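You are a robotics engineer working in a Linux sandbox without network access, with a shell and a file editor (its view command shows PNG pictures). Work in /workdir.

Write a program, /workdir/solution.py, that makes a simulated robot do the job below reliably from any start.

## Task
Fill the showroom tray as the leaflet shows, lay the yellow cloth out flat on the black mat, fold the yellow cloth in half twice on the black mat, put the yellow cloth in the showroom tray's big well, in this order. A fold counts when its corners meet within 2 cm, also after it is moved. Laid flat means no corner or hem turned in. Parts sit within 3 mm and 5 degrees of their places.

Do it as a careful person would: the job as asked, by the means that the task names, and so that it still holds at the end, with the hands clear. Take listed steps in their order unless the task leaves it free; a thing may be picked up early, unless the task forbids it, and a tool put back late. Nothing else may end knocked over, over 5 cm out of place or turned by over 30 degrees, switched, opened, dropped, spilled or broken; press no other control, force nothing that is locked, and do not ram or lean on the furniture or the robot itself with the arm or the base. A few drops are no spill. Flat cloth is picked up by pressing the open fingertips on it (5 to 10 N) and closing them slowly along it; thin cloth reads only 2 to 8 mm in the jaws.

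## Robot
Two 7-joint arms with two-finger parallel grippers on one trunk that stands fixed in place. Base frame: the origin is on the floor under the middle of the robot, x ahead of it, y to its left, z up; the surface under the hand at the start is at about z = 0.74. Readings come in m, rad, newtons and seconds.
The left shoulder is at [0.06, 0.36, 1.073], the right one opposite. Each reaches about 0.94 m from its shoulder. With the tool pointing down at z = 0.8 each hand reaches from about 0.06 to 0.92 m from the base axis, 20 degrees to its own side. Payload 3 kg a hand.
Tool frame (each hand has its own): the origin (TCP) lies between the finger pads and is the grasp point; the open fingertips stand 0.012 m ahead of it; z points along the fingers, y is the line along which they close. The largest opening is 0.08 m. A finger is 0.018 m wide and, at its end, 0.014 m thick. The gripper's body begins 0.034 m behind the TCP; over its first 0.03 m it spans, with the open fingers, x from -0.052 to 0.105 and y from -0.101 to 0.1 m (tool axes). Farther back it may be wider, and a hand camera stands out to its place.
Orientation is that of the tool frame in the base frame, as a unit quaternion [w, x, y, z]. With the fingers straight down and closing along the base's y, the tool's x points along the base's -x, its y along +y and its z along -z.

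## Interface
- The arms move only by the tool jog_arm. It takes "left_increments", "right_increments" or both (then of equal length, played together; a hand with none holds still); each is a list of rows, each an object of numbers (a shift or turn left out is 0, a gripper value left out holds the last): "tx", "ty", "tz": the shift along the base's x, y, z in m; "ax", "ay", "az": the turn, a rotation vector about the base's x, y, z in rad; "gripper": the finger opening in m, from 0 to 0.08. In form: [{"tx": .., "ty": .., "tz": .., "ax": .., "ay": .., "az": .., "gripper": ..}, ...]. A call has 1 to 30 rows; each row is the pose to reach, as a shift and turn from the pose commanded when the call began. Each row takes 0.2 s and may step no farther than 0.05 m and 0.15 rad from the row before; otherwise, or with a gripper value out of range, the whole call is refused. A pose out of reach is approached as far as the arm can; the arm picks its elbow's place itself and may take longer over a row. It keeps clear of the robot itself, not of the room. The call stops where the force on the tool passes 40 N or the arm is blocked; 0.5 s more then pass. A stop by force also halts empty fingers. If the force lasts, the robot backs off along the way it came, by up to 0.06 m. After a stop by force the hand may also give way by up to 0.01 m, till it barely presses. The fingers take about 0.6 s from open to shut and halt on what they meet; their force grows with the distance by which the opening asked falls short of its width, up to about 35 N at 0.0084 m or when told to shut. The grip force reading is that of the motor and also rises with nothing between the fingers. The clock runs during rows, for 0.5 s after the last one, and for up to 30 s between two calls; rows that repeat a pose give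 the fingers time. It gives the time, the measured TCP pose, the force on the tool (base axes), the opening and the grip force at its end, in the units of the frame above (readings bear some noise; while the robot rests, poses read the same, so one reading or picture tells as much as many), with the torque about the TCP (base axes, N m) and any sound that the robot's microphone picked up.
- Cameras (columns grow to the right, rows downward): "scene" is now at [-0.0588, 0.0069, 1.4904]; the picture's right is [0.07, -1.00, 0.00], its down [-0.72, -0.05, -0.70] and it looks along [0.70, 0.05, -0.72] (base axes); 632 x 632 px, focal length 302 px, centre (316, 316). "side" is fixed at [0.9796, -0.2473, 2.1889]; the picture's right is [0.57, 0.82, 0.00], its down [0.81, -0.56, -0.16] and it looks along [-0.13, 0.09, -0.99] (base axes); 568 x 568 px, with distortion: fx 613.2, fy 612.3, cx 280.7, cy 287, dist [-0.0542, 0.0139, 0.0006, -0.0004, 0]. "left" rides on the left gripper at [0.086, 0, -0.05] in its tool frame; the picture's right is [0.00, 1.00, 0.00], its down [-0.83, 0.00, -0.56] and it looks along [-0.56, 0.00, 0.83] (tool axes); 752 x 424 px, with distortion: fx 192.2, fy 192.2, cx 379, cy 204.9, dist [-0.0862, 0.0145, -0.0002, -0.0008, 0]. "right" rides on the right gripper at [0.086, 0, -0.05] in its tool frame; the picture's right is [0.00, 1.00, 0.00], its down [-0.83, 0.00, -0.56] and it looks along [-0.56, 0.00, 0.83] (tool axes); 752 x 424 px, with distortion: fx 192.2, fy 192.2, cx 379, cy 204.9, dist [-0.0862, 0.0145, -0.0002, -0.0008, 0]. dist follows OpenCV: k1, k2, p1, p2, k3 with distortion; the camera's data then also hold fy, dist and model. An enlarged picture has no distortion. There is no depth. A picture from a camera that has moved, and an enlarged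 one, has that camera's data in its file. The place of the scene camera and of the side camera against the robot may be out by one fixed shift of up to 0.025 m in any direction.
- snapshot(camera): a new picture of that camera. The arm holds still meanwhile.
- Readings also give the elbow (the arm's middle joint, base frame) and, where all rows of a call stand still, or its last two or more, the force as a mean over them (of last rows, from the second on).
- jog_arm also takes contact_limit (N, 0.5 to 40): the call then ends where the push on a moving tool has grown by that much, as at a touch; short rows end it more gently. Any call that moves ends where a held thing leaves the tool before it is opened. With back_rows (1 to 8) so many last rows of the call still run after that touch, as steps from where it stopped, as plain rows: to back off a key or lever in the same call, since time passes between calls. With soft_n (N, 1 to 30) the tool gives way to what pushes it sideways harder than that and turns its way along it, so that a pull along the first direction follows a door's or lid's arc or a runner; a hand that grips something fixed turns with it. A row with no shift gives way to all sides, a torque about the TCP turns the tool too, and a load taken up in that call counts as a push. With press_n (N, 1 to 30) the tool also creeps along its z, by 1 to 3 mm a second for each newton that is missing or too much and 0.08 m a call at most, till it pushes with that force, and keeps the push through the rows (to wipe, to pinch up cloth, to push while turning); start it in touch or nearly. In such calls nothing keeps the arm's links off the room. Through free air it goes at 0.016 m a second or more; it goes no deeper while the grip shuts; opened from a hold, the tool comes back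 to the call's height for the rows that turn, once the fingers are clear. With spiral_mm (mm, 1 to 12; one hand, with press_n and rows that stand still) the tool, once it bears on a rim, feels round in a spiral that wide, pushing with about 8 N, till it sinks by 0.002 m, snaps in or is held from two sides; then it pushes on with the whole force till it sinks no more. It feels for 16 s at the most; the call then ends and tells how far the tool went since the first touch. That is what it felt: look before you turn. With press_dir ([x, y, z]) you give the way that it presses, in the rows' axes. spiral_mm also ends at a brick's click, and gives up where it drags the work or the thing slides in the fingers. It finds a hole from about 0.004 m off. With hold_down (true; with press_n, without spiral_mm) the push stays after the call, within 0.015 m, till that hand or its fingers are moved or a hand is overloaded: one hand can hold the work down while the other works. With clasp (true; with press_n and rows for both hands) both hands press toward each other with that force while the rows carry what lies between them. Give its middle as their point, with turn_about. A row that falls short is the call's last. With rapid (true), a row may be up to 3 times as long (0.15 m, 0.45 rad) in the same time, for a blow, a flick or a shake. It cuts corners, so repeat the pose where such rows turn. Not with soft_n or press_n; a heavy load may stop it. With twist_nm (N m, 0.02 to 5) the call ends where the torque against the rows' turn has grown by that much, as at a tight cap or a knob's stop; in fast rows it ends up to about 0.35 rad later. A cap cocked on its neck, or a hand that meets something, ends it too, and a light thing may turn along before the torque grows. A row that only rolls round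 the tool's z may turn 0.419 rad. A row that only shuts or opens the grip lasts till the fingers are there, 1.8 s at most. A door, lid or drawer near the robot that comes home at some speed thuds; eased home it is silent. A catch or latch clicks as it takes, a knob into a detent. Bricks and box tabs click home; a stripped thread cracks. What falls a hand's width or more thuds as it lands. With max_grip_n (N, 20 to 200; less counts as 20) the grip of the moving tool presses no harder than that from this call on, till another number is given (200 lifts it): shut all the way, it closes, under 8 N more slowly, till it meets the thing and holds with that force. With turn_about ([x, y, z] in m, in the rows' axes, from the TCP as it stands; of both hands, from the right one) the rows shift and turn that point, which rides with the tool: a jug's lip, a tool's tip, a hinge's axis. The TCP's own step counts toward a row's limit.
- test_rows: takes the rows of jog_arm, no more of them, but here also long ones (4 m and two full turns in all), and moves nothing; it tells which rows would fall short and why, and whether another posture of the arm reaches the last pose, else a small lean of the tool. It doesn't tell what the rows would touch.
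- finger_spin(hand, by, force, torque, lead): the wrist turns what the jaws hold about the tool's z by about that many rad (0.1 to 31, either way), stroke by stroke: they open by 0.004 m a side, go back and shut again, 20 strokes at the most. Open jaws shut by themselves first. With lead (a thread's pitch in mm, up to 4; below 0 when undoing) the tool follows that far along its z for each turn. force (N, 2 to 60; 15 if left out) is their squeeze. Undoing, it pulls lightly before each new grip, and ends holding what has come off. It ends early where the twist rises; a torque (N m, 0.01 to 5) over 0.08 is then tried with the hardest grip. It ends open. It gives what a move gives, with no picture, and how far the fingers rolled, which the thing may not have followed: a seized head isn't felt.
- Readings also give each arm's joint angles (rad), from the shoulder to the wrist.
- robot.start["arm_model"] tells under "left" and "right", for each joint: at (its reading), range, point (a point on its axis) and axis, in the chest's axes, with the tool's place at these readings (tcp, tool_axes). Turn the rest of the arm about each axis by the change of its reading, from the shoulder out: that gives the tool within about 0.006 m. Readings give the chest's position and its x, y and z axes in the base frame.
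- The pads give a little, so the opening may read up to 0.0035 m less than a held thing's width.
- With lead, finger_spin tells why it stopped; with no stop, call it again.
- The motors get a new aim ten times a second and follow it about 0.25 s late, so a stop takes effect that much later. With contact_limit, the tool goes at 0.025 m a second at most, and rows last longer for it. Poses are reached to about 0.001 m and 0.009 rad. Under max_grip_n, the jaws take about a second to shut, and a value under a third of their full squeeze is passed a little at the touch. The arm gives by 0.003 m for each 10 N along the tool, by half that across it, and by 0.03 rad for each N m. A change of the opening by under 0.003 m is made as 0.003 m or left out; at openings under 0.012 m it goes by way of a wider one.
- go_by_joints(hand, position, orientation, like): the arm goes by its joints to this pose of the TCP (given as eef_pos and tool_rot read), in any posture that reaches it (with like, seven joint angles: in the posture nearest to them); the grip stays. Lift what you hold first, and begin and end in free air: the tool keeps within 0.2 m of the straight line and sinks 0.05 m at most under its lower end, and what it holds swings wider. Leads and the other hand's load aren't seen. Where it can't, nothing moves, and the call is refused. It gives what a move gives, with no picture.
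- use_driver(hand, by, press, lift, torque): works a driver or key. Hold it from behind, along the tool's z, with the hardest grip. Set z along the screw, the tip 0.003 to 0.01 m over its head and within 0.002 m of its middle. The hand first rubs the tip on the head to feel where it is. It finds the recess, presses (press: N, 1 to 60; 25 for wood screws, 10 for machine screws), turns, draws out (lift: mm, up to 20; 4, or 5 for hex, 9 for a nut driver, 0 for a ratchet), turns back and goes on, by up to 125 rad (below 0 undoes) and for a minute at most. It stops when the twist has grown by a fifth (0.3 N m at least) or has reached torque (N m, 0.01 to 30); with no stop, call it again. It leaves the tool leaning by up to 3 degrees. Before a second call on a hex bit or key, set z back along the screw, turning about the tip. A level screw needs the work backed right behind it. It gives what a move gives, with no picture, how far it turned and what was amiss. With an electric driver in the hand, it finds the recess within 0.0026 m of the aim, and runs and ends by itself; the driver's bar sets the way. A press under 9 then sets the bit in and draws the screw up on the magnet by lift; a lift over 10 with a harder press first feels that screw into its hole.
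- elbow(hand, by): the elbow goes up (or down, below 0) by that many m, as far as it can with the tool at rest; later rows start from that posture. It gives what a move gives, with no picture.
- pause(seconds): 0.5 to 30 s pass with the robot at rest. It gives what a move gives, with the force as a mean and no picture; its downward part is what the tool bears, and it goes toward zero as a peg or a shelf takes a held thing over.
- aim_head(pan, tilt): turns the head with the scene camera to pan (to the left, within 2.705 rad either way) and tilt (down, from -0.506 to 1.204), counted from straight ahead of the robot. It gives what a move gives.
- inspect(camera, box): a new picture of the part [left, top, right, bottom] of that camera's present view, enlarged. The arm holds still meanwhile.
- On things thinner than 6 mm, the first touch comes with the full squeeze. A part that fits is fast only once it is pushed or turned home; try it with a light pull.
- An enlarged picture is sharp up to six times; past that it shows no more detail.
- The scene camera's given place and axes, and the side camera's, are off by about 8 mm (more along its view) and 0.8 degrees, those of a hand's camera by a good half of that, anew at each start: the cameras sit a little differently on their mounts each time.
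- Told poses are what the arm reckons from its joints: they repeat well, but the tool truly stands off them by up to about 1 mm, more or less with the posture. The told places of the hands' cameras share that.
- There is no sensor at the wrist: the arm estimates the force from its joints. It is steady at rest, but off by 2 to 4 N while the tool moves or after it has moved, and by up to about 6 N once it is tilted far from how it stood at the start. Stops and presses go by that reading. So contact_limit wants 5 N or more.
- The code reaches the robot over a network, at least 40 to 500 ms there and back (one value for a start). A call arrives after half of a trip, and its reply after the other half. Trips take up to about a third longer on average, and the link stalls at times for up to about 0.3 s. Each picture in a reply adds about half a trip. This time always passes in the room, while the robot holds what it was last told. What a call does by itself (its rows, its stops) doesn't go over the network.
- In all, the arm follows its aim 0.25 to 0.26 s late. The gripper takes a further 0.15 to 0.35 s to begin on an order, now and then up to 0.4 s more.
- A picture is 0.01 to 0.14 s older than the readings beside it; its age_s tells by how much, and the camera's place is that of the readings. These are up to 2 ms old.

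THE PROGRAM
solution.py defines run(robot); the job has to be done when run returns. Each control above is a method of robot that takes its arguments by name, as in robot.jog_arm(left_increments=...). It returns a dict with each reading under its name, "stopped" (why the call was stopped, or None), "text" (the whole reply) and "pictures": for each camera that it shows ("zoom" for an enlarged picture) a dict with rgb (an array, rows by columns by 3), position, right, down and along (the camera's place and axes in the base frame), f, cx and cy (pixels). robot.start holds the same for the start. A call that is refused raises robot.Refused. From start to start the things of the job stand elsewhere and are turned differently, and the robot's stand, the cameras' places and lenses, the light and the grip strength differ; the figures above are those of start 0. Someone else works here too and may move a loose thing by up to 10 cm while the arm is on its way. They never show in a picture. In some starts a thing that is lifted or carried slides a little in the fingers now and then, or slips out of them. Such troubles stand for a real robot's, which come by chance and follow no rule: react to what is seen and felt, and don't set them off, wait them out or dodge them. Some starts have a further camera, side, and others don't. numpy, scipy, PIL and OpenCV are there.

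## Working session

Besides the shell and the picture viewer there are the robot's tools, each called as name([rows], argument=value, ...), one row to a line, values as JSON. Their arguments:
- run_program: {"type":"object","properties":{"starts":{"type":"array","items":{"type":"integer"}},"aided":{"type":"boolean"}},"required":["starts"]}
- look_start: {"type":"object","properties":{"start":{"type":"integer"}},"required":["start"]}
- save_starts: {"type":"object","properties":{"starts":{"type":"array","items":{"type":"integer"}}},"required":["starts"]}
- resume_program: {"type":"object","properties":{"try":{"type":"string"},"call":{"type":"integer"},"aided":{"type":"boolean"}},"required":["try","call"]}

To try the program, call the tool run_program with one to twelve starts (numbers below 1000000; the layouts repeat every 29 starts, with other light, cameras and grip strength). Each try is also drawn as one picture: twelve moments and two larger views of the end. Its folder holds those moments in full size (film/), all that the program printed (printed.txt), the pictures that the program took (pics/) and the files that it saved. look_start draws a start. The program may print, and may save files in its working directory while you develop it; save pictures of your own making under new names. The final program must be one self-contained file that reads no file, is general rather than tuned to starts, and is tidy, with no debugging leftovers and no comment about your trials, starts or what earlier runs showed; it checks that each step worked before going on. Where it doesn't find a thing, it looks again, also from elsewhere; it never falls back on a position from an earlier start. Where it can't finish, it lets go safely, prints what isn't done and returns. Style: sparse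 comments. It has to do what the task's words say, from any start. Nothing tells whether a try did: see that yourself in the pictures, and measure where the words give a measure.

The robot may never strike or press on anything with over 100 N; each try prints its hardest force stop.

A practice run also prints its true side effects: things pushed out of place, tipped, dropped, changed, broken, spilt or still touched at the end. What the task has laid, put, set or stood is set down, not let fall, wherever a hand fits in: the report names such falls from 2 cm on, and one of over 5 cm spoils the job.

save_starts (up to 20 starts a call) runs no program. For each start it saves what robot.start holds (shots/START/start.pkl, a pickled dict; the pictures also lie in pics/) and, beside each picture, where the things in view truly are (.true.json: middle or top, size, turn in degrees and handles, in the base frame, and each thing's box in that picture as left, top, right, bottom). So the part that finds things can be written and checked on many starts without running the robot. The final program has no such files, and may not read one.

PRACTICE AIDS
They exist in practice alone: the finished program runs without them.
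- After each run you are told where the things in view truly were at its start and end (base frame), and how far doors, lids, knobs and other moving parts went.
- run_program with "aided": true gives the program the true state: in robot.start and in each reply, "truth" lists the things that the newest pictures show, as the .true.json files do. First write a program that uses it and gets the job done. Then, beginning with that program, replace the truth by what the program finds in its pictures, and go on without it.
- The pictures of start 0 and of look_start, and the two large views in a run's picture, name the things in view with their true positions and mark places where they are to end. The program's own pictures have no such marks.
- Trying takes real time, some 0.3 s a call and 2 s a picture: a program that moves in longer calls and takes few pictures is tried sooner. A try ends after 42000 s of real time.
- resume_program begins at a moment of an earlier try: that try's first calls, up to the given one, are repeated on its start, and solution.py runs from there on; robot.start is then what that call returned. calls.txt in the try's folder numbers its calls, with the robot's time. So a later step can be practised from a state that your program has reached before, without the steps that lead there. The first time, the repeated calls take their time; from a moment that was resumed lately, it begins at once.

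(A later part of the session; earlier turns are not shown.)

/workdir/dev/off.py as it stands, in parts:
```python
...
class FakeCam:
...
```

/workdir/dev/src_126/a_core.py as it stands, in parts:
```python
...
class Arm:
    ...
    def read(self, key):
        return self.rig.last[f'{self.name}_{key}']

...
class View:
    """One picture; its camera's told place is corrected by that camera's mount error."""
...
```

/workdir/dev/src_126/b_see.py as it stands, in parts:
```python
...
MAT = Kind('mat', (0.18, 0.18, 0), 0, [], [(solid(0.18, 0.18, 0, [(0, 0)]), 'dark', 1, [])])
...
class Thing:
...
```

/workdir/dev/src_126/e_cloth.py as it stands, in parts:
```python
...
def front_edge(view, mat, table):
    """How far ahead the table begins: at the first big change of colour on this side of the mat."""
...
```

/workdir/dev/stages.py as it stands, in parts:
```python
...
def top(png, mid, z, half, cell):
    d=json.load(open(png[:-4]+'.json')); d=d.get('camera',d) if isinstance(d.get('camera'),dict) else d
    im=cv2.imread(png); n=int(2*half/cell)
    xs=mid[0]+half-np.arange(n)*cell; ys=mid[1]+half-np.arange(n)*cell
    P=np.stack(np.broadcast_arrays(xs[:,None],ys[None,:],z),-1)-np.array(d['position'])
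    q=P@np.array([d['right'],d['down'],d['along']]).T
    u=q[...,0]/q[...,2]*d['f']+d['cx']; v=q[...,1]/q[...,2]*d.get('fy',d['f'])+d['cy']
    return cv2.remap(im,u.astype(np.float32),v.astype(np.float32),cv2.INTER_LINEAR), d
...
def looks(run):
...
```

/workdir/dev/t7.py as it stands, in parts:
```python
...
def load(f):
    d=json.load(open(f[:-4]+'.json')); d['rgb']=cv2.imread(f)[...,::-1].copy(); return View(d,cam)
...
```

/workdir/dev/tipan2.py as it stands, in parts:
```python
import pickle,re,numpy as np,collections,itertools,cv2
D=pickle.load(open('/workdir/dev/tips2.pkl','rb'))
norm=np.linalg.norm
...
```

```bash
cd /workdir; sed -n 1,323p src/c_room.py
```

```text
# ---------------------------------------------------------------- what is where, and ways through it

STOCK = [(PACK, colour) for colour in ORDER] + [(WATCH, colour) for colour in ORDER] + \
    [(CHARGER, 'blue')] * 4 + [(BOTTLE, 'sky')]
LENS_PLACE = np.array([0.086, 0, -0.05])
LENS_AXIS = np.array([-0.56, 0, 0.83])
LEAFLET_END, WALL = 0.45, -0.32


def walls(centre, half, radius, height):
    points = skin((*half, 0), radius)
    return np.unique(points[rim_distance(points[:, :2], half, radius) > -0.001], axis=0) + at(centre, height)


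TRAY_SKIN = np.concatenate([lattice(np.linspace(-0.087, 0.25, 21), np.linspace(-0.168, 0.088, 16), [0]),
                            walls((0, 0), (0.087, 0.089), 0, 0.02), walls(RINGS[4], (0.017, 0.017), 0.017, 0.013),
                            *(walls(slot, (0.014, 0.022), 0, 0.013) for slot in SLOTS.values())])

# low and high corners of the boxes that make up one half of the hand, in its own frame
BODY = np.array([[[-0.052, 0, -0.126], [0.034, 0.101, -0.034]], [[0, 0, -0.086], [0.105, 0.028, -0.034]],
                 [[-0.058, 0, -0.24], [0.058, 0.058, -0.105]]])
FINGER = np.array([[[-0.009, 0, -0.002], [0.009, 0.015, TIP]], [[-0.0105, 0, -0.016], [0.0105, 0.02, -0.002]],
                   [[-0.0105, 0, -0.034], [0.0105, 0.028, -0.016]]])
BODY_CORNERS = np.concatenate([lattice(box[:, 0], box[1, 1] * np.array([-1, 1]), box[:, 2]) for box in BODY])


def box_gap(points, low, high):
    gaps = [np.maximum(low[k] - points[..., k], points[..., k] - high[k]) for k in range(3)]
    return np.maximum(np.maximum(gaps[0], gaps[1]), gaps[2])


class Room:
    def __init__(self, rig):
        self.rig = rig
        self.table = 0.74
        self.tray = self.leaflet = self.mat = None
        self.parts, self.fronts = [], []

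    # -- free space

    @property
    def front(self):
        """How far ahead the table begins."""
        return float(np.median(self.fronts or [self.mat.pos[0] - MAT.half[0] - 0.04]))

    def off_mat(self, xy):
        return rim_distance((xy - self.mat.pos[:2]) @ self.mat.rot[:2, :2], MAT.half, 0)

    def off_tray(self, xy):
        return rim_distance((xy - self.tray.pos[:2]) @ self.tray.rot[:2, :2] - PLATE_MIDDLE, PLATE_HALF, 0)

    def floor(self, xy):
        return self.table + TRAY_FLOOR * (self.off_tray(xy) < 0)

    def clearance(self, points):
        """How far these points keep from the table, and from the leaflet and the wall by the tray."""
        gap = points[..., 2] - self.table - 0.002
        if self.fronts:
            gap = np.maximum(gap, self.front - 0.01 - points[..., 0])
        if self.leaflet:
            foot, normal = self.leaflet
            side = points[..., 1] - foot[1]
            gap = np.min([gap, np.maximum((points - foot) @ normal, side - LEAFLET_END), side - WALL], axis=0)
        return gap

    def gaps(self, arm, poses, opening, parts, load=None):
        """For each pose, how far the hand and its load keep from each of the parts, and (None) from the rest."""
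        poses = np.asarray(poses, float).reshape(-1, 6)
        rots, wrist = tool_rot(poses[:, 3:]), arm.wrist(poses)
        corners = poses[:, None, :3] + BODY_CORNERS @ rots.transpose(0, 2, 1)
        rest = np.minimum(self.clearance(corners).min(1), self.clearance(wrist) - 0.07) - 0.005
        skins = {part: part.world(part.kind.skin) for part in parts}
        skins[None] = self.tray.world(TRAY_SKIN) if self.tray else np.zeros((1, 3))
        low, high = poses[:, :3].min(0) - [0.25, 0.25, 0.12], poses[:, :3].max(0) + 0.25
        gaps = {}
        for owner, points in skins.items():
            points = points[((points > low) & (points < high)).all(1)]
            local = ((points - poses[:, None, :3]) @ rots).astype(np.float32)
            gap = np.linalg.norm(points[::4] - wrist[:, None], axis=-1).min(1, initial=1) - 0.07
            if load:
                gap = np.minimum(gap, box_gap((local - load.pos) @ load.rot, -load.kind.half, load.kind.half).min(1, initial=1))
            local[..., 1] = np.abs(local[..., 1])
            for box in np.r_[BODY, FINGER + [0, opening / 2, 0]].astype(np.float32):
                wide = 0.003 * bool(owner and owner.kind.tall and box[0, 2] < -0.05)
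                gap = np.minimum(gap, box_gap(local, *box).min(1, initial=1) - wide)
            gaps[owner] = gap
        gaps[None] = np.minimum(gaps[None], rest)
        return gaps

    def gap(self, arm, poses, opening, parts=None, load=None):
        apart = np.linalg.norm(np.reshape(poses, (-1, 6))[:, :2] - self.rig.other(arm).pos[:2], axis=1) - 0.24
        return np.min([apart, *self.gaps(arm, poses, opening, self.parts if parts is None else parts, load).values()], axis=0)

    def route(self, arm, start, end, heights, *shape):
        """Stops from over the start to over the end, at the first of these heights that has a free way."""
        vias = lattice(np.arange(0.55, 0.9, 0.05), (start[1] + end[1]) / 2 + np.arange(-0.25, 0.26, 0.05), [0])[:, :2]
        detour = np.linalg.norm(vias - start[:2], axis=1) + np.linalg.norm(vias - end[:2], axis=1)
        for z in heights:
            a, b = level(start, z), level(end, z)
            ways = [[a, b]]
            for via in vias[np.argsort(detour)][:25]:
                ways += [[a, np.r_[via, z, (a[3:] + b[3:]) / 2], b], [a, np.r_[via, a[2:]], np.r_[via, b[2:]], b]]
            needed = min(0.008, self.gap(arm, [a, b], *shape).min() - 0.001)
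            spare, bend = min(0.008, arm.slack([a, b]).min() - 0.002), min(0.15, arm.bend([a, b]).min() - 0.1)
            if needed < 0.001:
                continue
            for way in ways:
                poses = np.concatenate([np.linspace(p, q, 1 + row_count(q - p, 0.05)) for p, q in zip(way, way[1:])])
                if arm.slack(poses).min() >= spare and arm.bend(poses).min() >= bend and \
                        all(self.gap(arm, some, *shape).min() >= needed for some in (poses[::5], poses)):
                    return way
        return None

    def travel(self, arm, end, opening=None):
        """Take the empty hand over everything to this pose."""
        self.untwist(arm)
        z = max(min(arm.pos[2], end[2]), self.table + 0.11)
        way = self.route(arm, arm.pose, end, (z, z + 0.05, z + 0.1), opening or arm.opening)
        if way is None:
            return False
        if arm.pos[2] < way[0][2] - 0.002:
            if not arm.go(way[0]):
                return False
        return arm.go(*way[1:-1], *([way[-1]] if end[2] < way[-1][2] - 0.002 else []), end, opening=opening)

    def untwist(self, arm):
        """Bring a shoulder or wrist that has wound itself up back into the plain posture."""
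        joints = arm.read('joint angles')
        if abs(joints[2]) > 1.2 or abs(joints[4]) > 1.6 or arm.angles[1] > 1:
            high = level(arm.pose, max(arm.pos[2], self.table + 0.24))
            arm.go(high)
            high[:2], high[4:] = arm.shoulder[:2] + 0.62 * along(arm.azimuth(high)), 0
            try:
                arm.settle(high)
            except self.rig.robot.Refused:
                pass

    def berth(self, arm):
        return np.array([0.6, 0.55 if arm.side > 0 else self.tray.pos[1] - 0.06, self.table + 0.24])

    def park(self, arm):
        end = np.r_[self.berth(arm), 0, 0, 0]
        end[3] = arm.azimuth(end) + arm.side * np.clip(arm.side * (arm.angles[0] - arm.azimuth(arm.pos)), 0, 4.5)
        if norm(arm.pos - end[:3]) > 0.02:
            self.travel(arm, end)

    # -- looking

    def aim(self, arm, target, eyes, opening=None, yaws=np.arange(24) * math.pi / 12):
        """Put the hand's camera at the first of these places from which it can face the target."""
        for eye in eyes:
            angles = lattice(yaws, (0, 0.2, 0.4, 0.6, 0.75), [0])
            rots = tool_rot(angles)
            poses = arm.unwrap(np.c_[eye - rots @ LENS_PLACE, angles])
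            off = np.arccos(np.clip(rots @ LENS_AXIS @ unit(target - eye), -1, 1))
            good = (off < 0.3) & (arm.slack(poses) > 0.012) & (poses[:, 2] > self.table + 0.1) & \
                (arm.bend(poses) > 0.25) & (self.gap(arm, poses, 0.08) > 0.008)
            cost = np.where(good, off + 0.15 * np.abs(poses[:, 3] - arm.angles[0]), np.inf)
            if good.any() and self.travel(arm, poses[np.argmin(cost)], opening):
                return True
        return False

    def look_down(self, arm, spot, half, over=0.3 * UP):
        target = at(spot, self.table)
        back = at(unit(arm.shoulder[:2] - target[:2]), 0)
        if self.aim(arm, target, [target + over + back * d for d in (0, 0.05, 0.1, 0.18, 0.26)], opening=0.08):
            return [arm.camera.zoom(cube(target, [half, half, 0]))]
        return []

    def find_tray(self):
        """Find the tray, and from several sides of it the right camera's mount error."""
        rig, arm = self.rig, self.rig.right
        balance(rig.head.whole or rig.head.snap())
        self.park(rig.left)
        for spot in ((0.74, -0.33), (0.72, -0.15), (0.6, -0.4), (0.7, 0.05)):
            self.aim(arm, at(spot, self.table), [at(spot, self.table + 0.32) - [0.1, 0, 0]])
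            balance(arm.camera.snap())
            self.tray = find_tray(arm.camera.whole, self.table, tray_kind(FLOORS.values()))
            if self.tray:
                break
        else:
            raise Trouble('the tray was not found')
        self.tray.pos[2] = self.table + TRAY_FLOOR
        self.leaflet = self.tray.world([0.255, 0, 0]), self.tray.rot @ [-0.9, 0, 0.44]
        views = [arm.camera.whole]
        self.tray.pos[2] = self.touch(arm, self.tray.world([0, -0.02, 0]), self.tray.yaw - math.pi / 2)
        self.table = self.tray.pos[2] - TRAY_FLOOR
        for marks, turn, out in ((FLOORS, 0, 0.03), (LABELS, 0, 0.04), (LABELS, -1, 0.06), (FLOORS, -1, 0.12),
                                 (FLOORS, -2, 0.12), (FLOORS, -2, -0.01), (FLOORS, -3, 0.1), (LABELS, -3, 0.06)):
            row, yaw = self.tray.world([mark[0] for mark in marks.values()]).reshape(-1, 3), self.tray.yaw + turn * QUARTER
            eye = row.mean(0) + at(out * along(yaw), 0.18)
            if self.aim(arm, row.mean(0), [eye - [back, 0, 0] for back in (0, 0.02, 0.05)], yaws=yaw + np.array([0, -0.3, 0.3])):
                views.append(arm.camera.zoom(row + cube([0, 0, 0], 0.012)[:, None]))
        self.tray.kind = tray_kind([*FLOORS.values(), *LABELS.values()])
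        fit([self.tray], views, cameras=[arm.camera], reaches=(0.012, 0.012, 0.008, 0.005, 0.003, 0.002, 0.001, 0.001))
        if self.tray.support < 0.7:
            raise Trouble('the tray could not be measured')

    def follow_tray(self, riders):
        """Measure the tray again; if it has slid, the riders go along with it."""
        arm, old = self.rig.right, copy.copy(self.tray)
        covered = {(part.kind, part.colour) for part in self.parts if self.off_tray(part.pos[:2]) < 0}
        seen = copy.copy(old)
        seen.kind = tray_kind([PLATE] + [marks[colour] for kind, marks in ((WATCH, FLOORS), (PACK, LABELS))
                                         for colour in ORDER if (kind, colour) not in covered])
        views = self.look_down(arm, old.world(at(PLATE_MIDDLE, 0))[:2], 0.18)
        fit([seen], views, self.parts, reaches=(0.012, 0.008, 0.005, 0.003, 0.002, 0.001))
        if seen.support < 0.5:
            seen = find_tray(arm.camera.snap(), self.table, seen.kind)
            if seen is None:
                return
            seen.pos[2] = old.pos[2]
            fit([seen], views, reaches=(0.005, 0.003, 0.002, 0.001))
        note('tray', seen, old)
        if np.linalg.norm(seen.world(PLATE[0]) - old.world(PLATE[0]), axis=1).max() > 0.0028:
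            for thing in [self.tray, *riders]:
                thing.pos, thing.rot = seen.world((thing.pos - old.pos) @ old.rot), seen.rot @ old.rot.T @ thing.rot

    def touch(self, arm, spot, yaw):
        """The height of the surface at this spot, by feel."""
        pose = arm.unwrap(np.r_[spot + (TIP + 0.035) * UP, yaw, 0, 0])
        self.travel(arm, pose, 0.04)
        arm.go(raised(pose, -0.027), speed=0.025, contact_limit=6)
        for _ in range(3):
            before = arm.pos[2]
            arm.grip(0.04, rows=6, press_n=6)
            if before - arm.pos[2] < 0.002:
                break
        height = arm.pos[2] - TIP
        arm.go(raised(pose, 0.05), opening=0.08)
        return height

    def find_leaflet(self):
        arm, views = self.rig.right, []
        for side in (-0.1, 0.02, -0.04, 0.1):
            if self.aim(arm, self.tray.world([0.1, side, 0]), [self.tray.world([0.1, side, 0.28])],
                        yaws=self.tray.yaw + np.array([-1.3, 1.3])):
                views.append(arm.camera.snap())
            found = len(views) > 1 and find_leaflet(views[-2:], self.tray, self.table)
            if found:
                self.leaflet = found
                return

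    def locate(self, wanted, near=()):
        """Find these parts; one that moves between two pictures takes a new survey."""
        for _ in range(3):
            wanted = self.survey(wanted, near)
            if not wanted:
                return
        raise Trouble('not found: ' + ', '.join(str(Thing(kind, colour, UP)) for kind, colour in wanted))

    def survey(self, wanted, near):
        """Find the wanted parts afresh: near these places, then beside the tray, then all over the table."""
        origin = self.tray.pos[:2]
        rounds = [[xy + side for xy in near for side in ((0.04, 0.03), (-0.04, -0.03))],
                  origin + [(0.17, 0.17), (0.15, 0.32), (0.05, 0.34), (-0.05, 0.33), (-0.03, 0.17)],
                  origin + [(0.07, 0.2), (0, 0), (0.17, -0.02), (0.07, -0.12), (0, 0.46), (0.18, 0.44), (0.1, 0.6)]]
        wanted, views, spots = list(wanted), [], []
        for stops in rounds:
            for spot in stops:
                views += self.look_over(spot)
                spots.append(spot)
            for kind, colour in dict.fromkeys(wanted * bool(views)):
                box = np.min(spots, axis=0) - 0.13, np.max(spots, axis=0) + 0.13
                for part in find_parts(kind, colour, views, self.floor, box, self.parts, wanted.count((kind, colour))):
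                    if part.fallen or part.support < 0.55 or \
                            sum(view.sees(view.project(part.world(kind.skin))).all() for view in views) < 1 + kind.tall:
                        close = [view for over in ((0.06, 0, 0.26), (-0.06, 0.07, 0.26), (-0.06, -0.07, 0.26))
                                 for view in self.look_over(part.pos[:2], 0.08, np.array(over))]
                        views, box = views + close, (part.pos[:2] - 0.03, part.pos[:2] + 0.03)
                        part = next(iter(find_parts(kind, colour, close or views, self.floor, box, self.parts)), None)
                    if part:
                        if part.fallen and kind is PACK:
                            label_up(views, part)
                        self.parts.append(part)
                        wanted.remove((kind, colour))
            if not wanted:
                break
        for part in self.parts:
            seen = copy.copy(part)
            fit([seen], views, [other for other in self.parts if other is not part], reaches=(0.003, 0.002, 0.001))
            if seen.support > 0.5 and not part.placed:
                part.pos, part.rot = seen.pos, seen.rot
        return wanted

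    def look_over(self, spot, half=0.11, over=0.3 * UP):
        """A view from above, by the right hand where it gets there."""
        for arm in self.rig.arms[::-1]:
            if norm(spot - arm.shoulder[:2]) < 0.93:
                self.park(self.rig.other(arm))
                views = self.look_down(arm, spot, half, over)
                if views:
                    return views
        return []

    def calibrate(self):
        """Find the mount errors of the head's and the left hand's cameras from the parts."""
        rig = self.rig
        middle = np.mean([part.pos for part in self.parts], axis=0)
        self.park(rig.right)
        calibrate(rig.head, [rig.head.zoom([part.pos + cube([0, 0, 0], 0.04) for part in self.parts])],
                  self.parts, self.floor)
        views = []
        target = at(middle[:2] + [-0.02, 0.06], self.table)
        for offset in ((-0.1, 0.1, 0.24), (0.02, 0.2, 0.22), (0, 0.04, 0.26)):
            back = at(unit(rig.left.shoulder[:2] - target[:2]), 0)
            if self.aim(rig.left, target, [target + offset + back * d for d in (0, 0.04, 0.08, 0.14)]):
                if not views:
                    balance(rig.left.camera.snap())
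                views.append(rig.left.camera.zoom(cube(target, [0.12, 0.12, 0])))
        if views:
            calibrate(rig.left.camera, views, self.parts, self.floor)
        self.park(rig.left)

    def find_mat(self):
        rig, area = self.rig, self.tray.world([0.1, 0.57, -TRAY_FLOOR])
        self.mat = find_mat([rig.head.zoom(cube(area, [0.3, 0.35, 0]))], self.tray, self.table)
        if self.mat is None and self.look_down(rig.left, area[:2], 0.3):
            self.mat = find_mat([rig.left.camera.snap()], self.tray, self.table)
        if self.mat is None:
            raise Trouble('the mat was not found')
```

```bash
cd /workdir; cat > dev/strip.py <<'E'
import sys; sys.path.insert(0,'/workdir/dev')
from stages import *
run=sys.argv[2]; L=looks(run); a,b=(int(x) for x in sys.argv[3:5]) if len(sys.argv)>3 else (0,len(L)); cell=float(sys.argv[5]) if len(sys.argv)>5 else 0.003
print(len(L),' '.join(f'{i}:{l[2]*100:.0f}' for i,l in enumerate(L)))
T=[]
for i,l in list(enumerate(L))[a:b]:
    t=top(l[0],l[1],0.746,0.1951,cell)[0]; cv2.putText(t,f"{i}",(2,12),0,0.45,(0,0,255),1); T.append(t)
n=1900//T[0].shape[1]
while len(T)%n: T.append(0*T[0])
cv2.imwrite(sys.argv[1],np.vstack([np.hstack(T[i:i+n]) for i in range(0,len(T),n)]))
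E
python3 dev/strip.py /tmp/s252.png runs/126_start252
```

```text
121 0:30 1:35 2:47 3:67 4:107 5:50 6:48 7:61 8:71 9:107 10:108 11:49 12:49 13:42 14:56 15:65 16:96 17:62 18:84 19:52 20:92 21:66 22:94 23:66 24:61 25:55 26:57 27:82 28:61 29:54 30:81 31:60 32:60 33:56 34:65 35:65 36:49 37:48 38:71 39:60 40:65 41:44 42:53 43:59 44:69 45:63 46:48 47:107 48:107 49:107 50:51 51:50 52:58 53:106 54:107 55:88 56:92 57:59 58:96 59:77 60:50 61:77 62:66 63:59 64:62 65:91 66:60 67:50 68:42 69:88 70:64 71:96 72:64 73:46 74:75 75:66 76:65 77:65 78:48 79:106 80:107 81:104 82:108 83:108 84:108 85:52 86:47 87:62 88:72 89:106 90:107 91:51 92:47 93:43 94:53 95:78 96:74 97:75 98:77 99:62 100:54 101:93 102:62 103:64 104:62 105:95 106:63 107:63 108:63 109:93 110:62 111:64 112:63 113:61 114:61 115:74 116:61 117:59 118:62 119:61 120:62
```

View /tmp/s252.png

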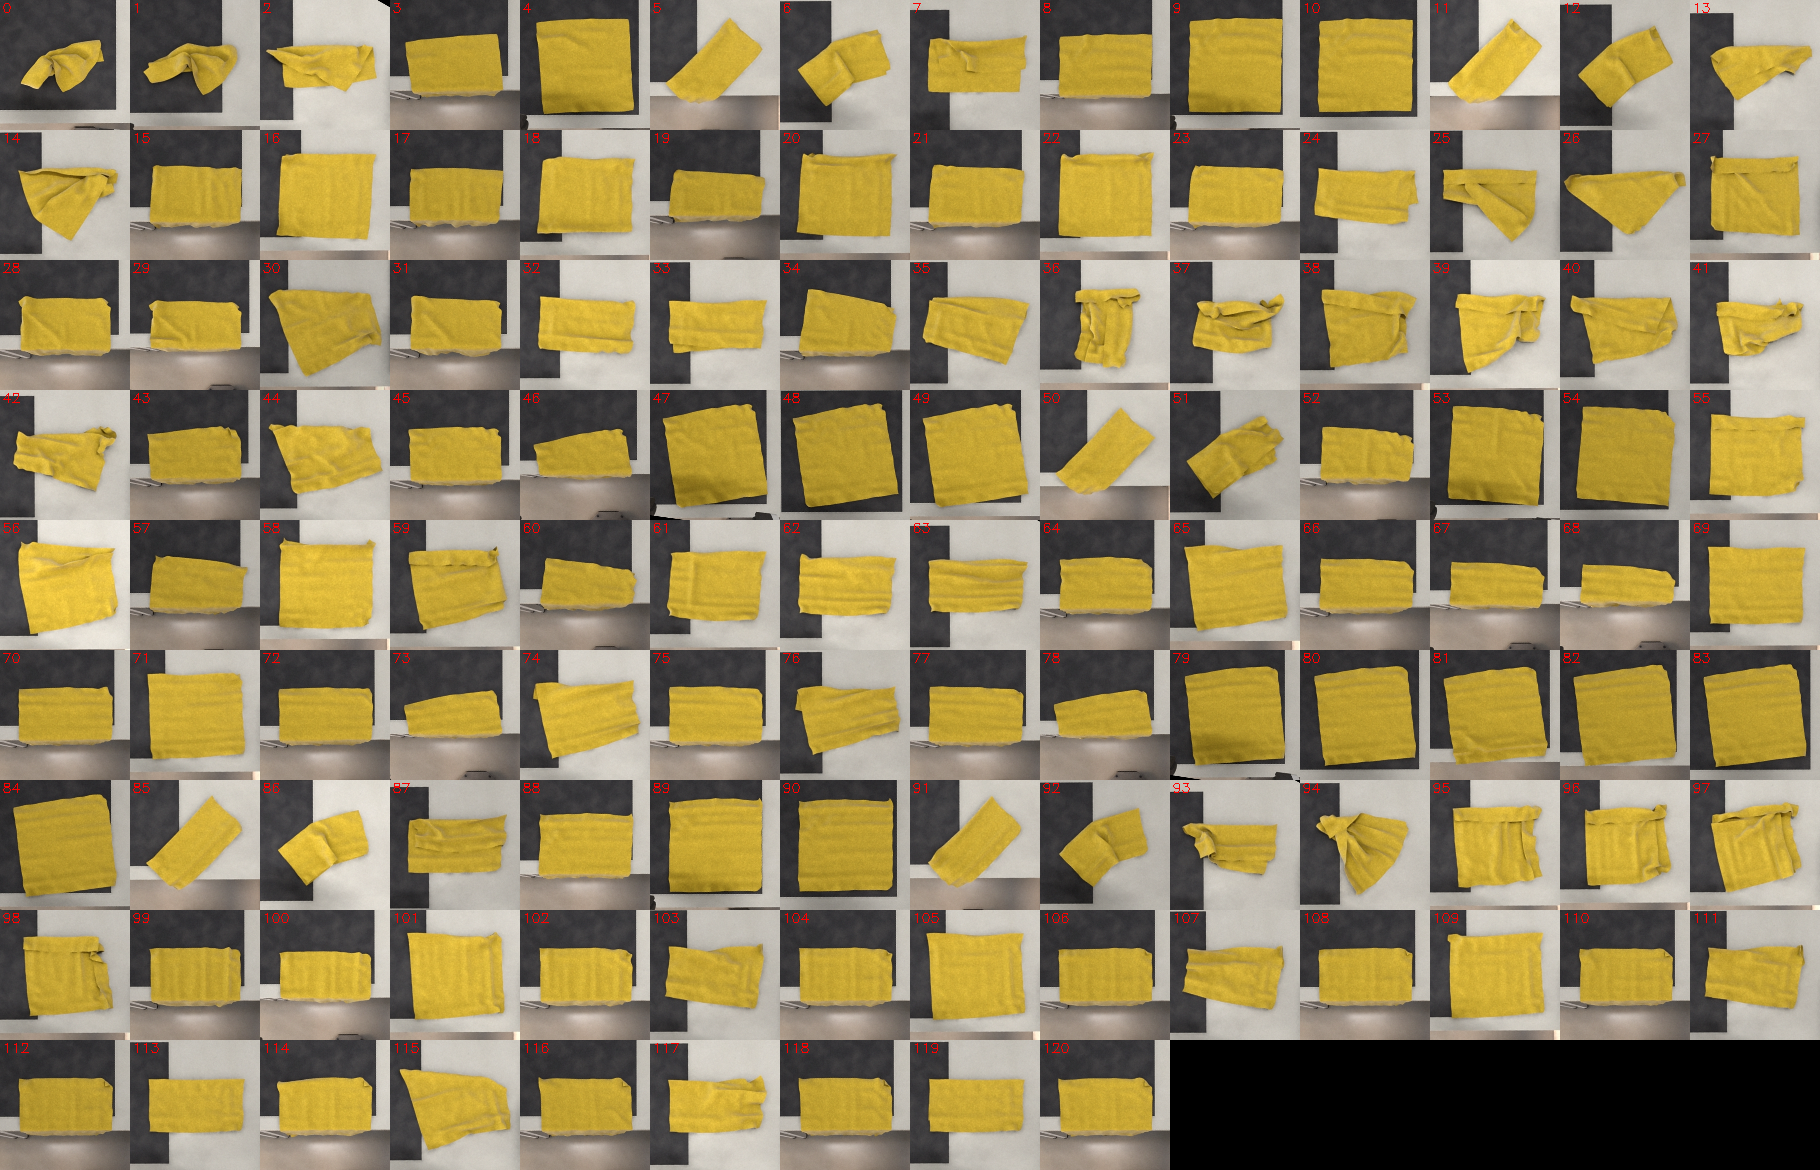

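```bash
cd /workdir; cat > dev/fr.py <<'E'
exec(open('/workdir/dev/off.py').read())
sys.path.insert(0,'/workdir/dev')
import stages
def view_from(png):
    d=json.load(open(png[:-4]+'.json')); d['rgb']=cv2.imread(png)[...,::-1].copy()
    cam=FakeCam('left'); cam.rig=type('R',(),{'arms':[]})
    return View(d,cam)
E
cat > /tmp/f1.py <<'E'
exec(open('/workdir/dev/fr.py').read())
L=stages.looks('runs/126_start252')
mat=Thing(MAT,'black',np.array([0.73,0.29,0.742]))
T=[]
for i,l in enumerate(L[:24]):
    v=view_from(l[0]); print(i,l[0][-12:],v.eye,front_edge(v,mat,0.74))
    if i in (0,1,2,3,4,5,6,9): T.append(stages.top(l[0],np.array([0.56,0.26]),0.74,0.2,0.001)[0])
cv2.imwrite('/tmp/f252.png',np.vstack([np.hstack(T[:4]),np.hstack(T[4:])]))
E
python3 /tmp/f1.py; grep -n "def hand_mask" -A22 src/b_see.py; grep -n "front" src/*.py | cut -c1-170
```

```text
0 317_zoom.png [0.63   0.3004 1.0948] [np.float64(0.4680000000000001)]
1 327_zoom.png [0.5854 0.1905 1.0944] [np.float64(0.4760000000000001)]
2 352_zoom.png [0.5432 0.0806 1.0943] [np.float64(0.5060000000000001)]
3 377_zoom.png [0.4532 0.2807 1.0929] [np.float64(0.5080000000000001)]
4 390_zoom.png [0.6493 0.2793 1.0942] [np.float64(0.4760000000000001)]
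5 433_zoom.png [0.4937 0.1033 1.095 ] [np.float64(0.5080000000000001)]
6 445_zoom.png [0.6547 0.0957 1.094 ] [np.float64(0.5040000000000001)]
7 469_zoom.png [0.6087 0.0754 1.0948] [np.float64(0.4940000000000001)]
8 493_zoom.png [0.475  0.2765 1.0943] [np.float64(0.5080000000000001)]
9 503_zoom.png [0.6427 0.2644 1.0954] [np.float64(0.4660000000000001)]
10 513_zoom.png [0.6025 0.2778 1.0948] [np.float64(0.43000000000000005)]
11 554_zoom.png [0.4928 0.1027 1.0944] [np.float64(0.5080000000000001)]
12 565_zoom.png [0.6582 0.0986 1.0956] [np.float64(0.4660000000000001)]
13 588_zoom.png [0.5934 0.076  1.0944] [np.float64(0.4880000000000001)]
14 618_zoom.png [0.5792 0.0782 1.0952] [np.float64(0.5020000000000001)]
15 642_zoom.png [0.4554 0.2765 1.0947] [np.float64(0.5080000000000001)]
16 665_zoom.png [0.5808 0.078  1.0943] [np.float64(0.4900000000000001)]
17 688_zoom.png [0.4561 0.2773 1.094 ] [np.float64(0.5080000000000001)]
18 710_zoom.png [0.58   0.0775 1.0948] [np.float64(0.4860000000000001)]
19 734_zoom.png [0.4558 0.2771 1.0948] [np.float64(0.5080000000000001)]
20 758_zoom.png [0.5804 0.0772 1.0951] [np.float64(0.4760000000000001)]
21 782_zoom.png [0.4551 0.2772 1.0942] [np.float64(0.5080000000000001)]
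22 805_zoom.png [0.5798 0.0769 1.0951] [np.float64(0.4920000000000001)]
23 830_zoom.png [0.4562 0.2779 1.0941] [np.float64(0.5080000000000001)]
191:def hand_mask(view):
192-    """The pixels that the grippers hide."""
193-    if 'hands' not in view.tints:
194-        mask = np.zeros(view.rgb.shape[:2], np.uint8)
195-        for name, (pos, rot, width) in view.hands.items():
196-            if name == view.camera.name:
197-                pieces = [cube([-0.012, 0, -0.058], [0.04, 0.101, 0.026])]
198-            else:
199-                pieces = [PALM, LENS, cube([0, 0, -0.22], [0.07, 0.07, 0.12])]
200-            for piece in pieces + [finger(width, 1), finger(width, -1)]:
201-                points = pos + piece @ rot.T
202-                depth = (points - view.eye) @ view.pose()[1][:, 2]
203-                if depth.min() > 0:
204-                    paint(mask, view, points, math.ceil(0.0008 * view.focal[0] / max(depth.mean(), 0.06)))
205-        view.tints['hands'] = mask
206-    return view.tints['hands']
207-
208-
209-def hidden_mask(view, thing, others):
210-    mask = hand_mask(view).copy()
211-    far = norm((thing.pos - view.eye)[:2])
212-    for other in others:
213-        if other is not thing and (norm((other.pos - view.eye)[:2]) < far or other.pos[2] > thing.pos[2] + 0.015):
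src/c_room.py:39:        self.parts, self.fronts = [], []
src/c_room.py:44:    def front(self):
src/c_room.py:46:        return float(np.median(self.fronts or [self.mat.pos[0] - MAT.half[0] - 0.04]))
src/c_room.py:60:        if self.fronts:
src/c_room.py:61:            gap = np.maximum(gap, self.front - 0.01 - points[..., 0])
src/e_cloth.py:108:def front_edge(view, mat, table):
src/e_cloth.py:296:        arm, brink = self.rig.right, np.array([self.room.front - 0.003, spot[1]])
src/e_cloth.py:377:                room.fronts += front_edge(view, room.mat, room.table)
src/e_cloth.py:470:            end, way, tilt = np.array([self.room.front - 0.03, self.home[1]]), -AHEAD, 0.6
src/e_cloth.py:473:            ends = [np.array([self.room.front + ahead, self.bench[1] + max(0, width / 2 - 0.13)]) for ahead in np.arange(0.3, 0.23, -0.01)]
src/e_cloth.py:507:        end = np.array([self.room.front + 0.13, self.bench[1] + 0.185 + 0.035 * arm.side])
src/e_cloth.py:553:        square, brink = self.turned(grips, QUARTER - heading(across)), self.room.front - 0.035 - self.home[0]
src/e_cloth.py:566:        corner = np.array([room.front - 0.032, max(0.08, room.tray.pos[1] + 0.395)])
src/e_cloth.py:583:            a, b = (strip.edge_point(side * LEFT, np.array([room.front + 0.004, corner[1]])) for side in (1, -1))
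src/e_cloth.py:586:            if self.clamp(np.array([room.front - 0.006, corner[1]])):
src/e_cloth.py:650:        hem = cloth.edge_point(-LEFT, np.maximum(cloth.corners[0] + 0.015 * AHEAD, (self.room.front + 0.004, -1)))
src/e_cloth.py:657:        spot = np.minimum(corner + 0.031 * unit(cloth.corners[2] - corner), (room.front - 0.006, 1))
src/e_cloth.py:716:                    short = min(PACKET_OVER + corner[0], cloth.middle[0] - 0.04) - self.room.front
src/e_cloth.py:742:        elif cloth.points[:, 0].min() < self.room.front + 0.004:
```

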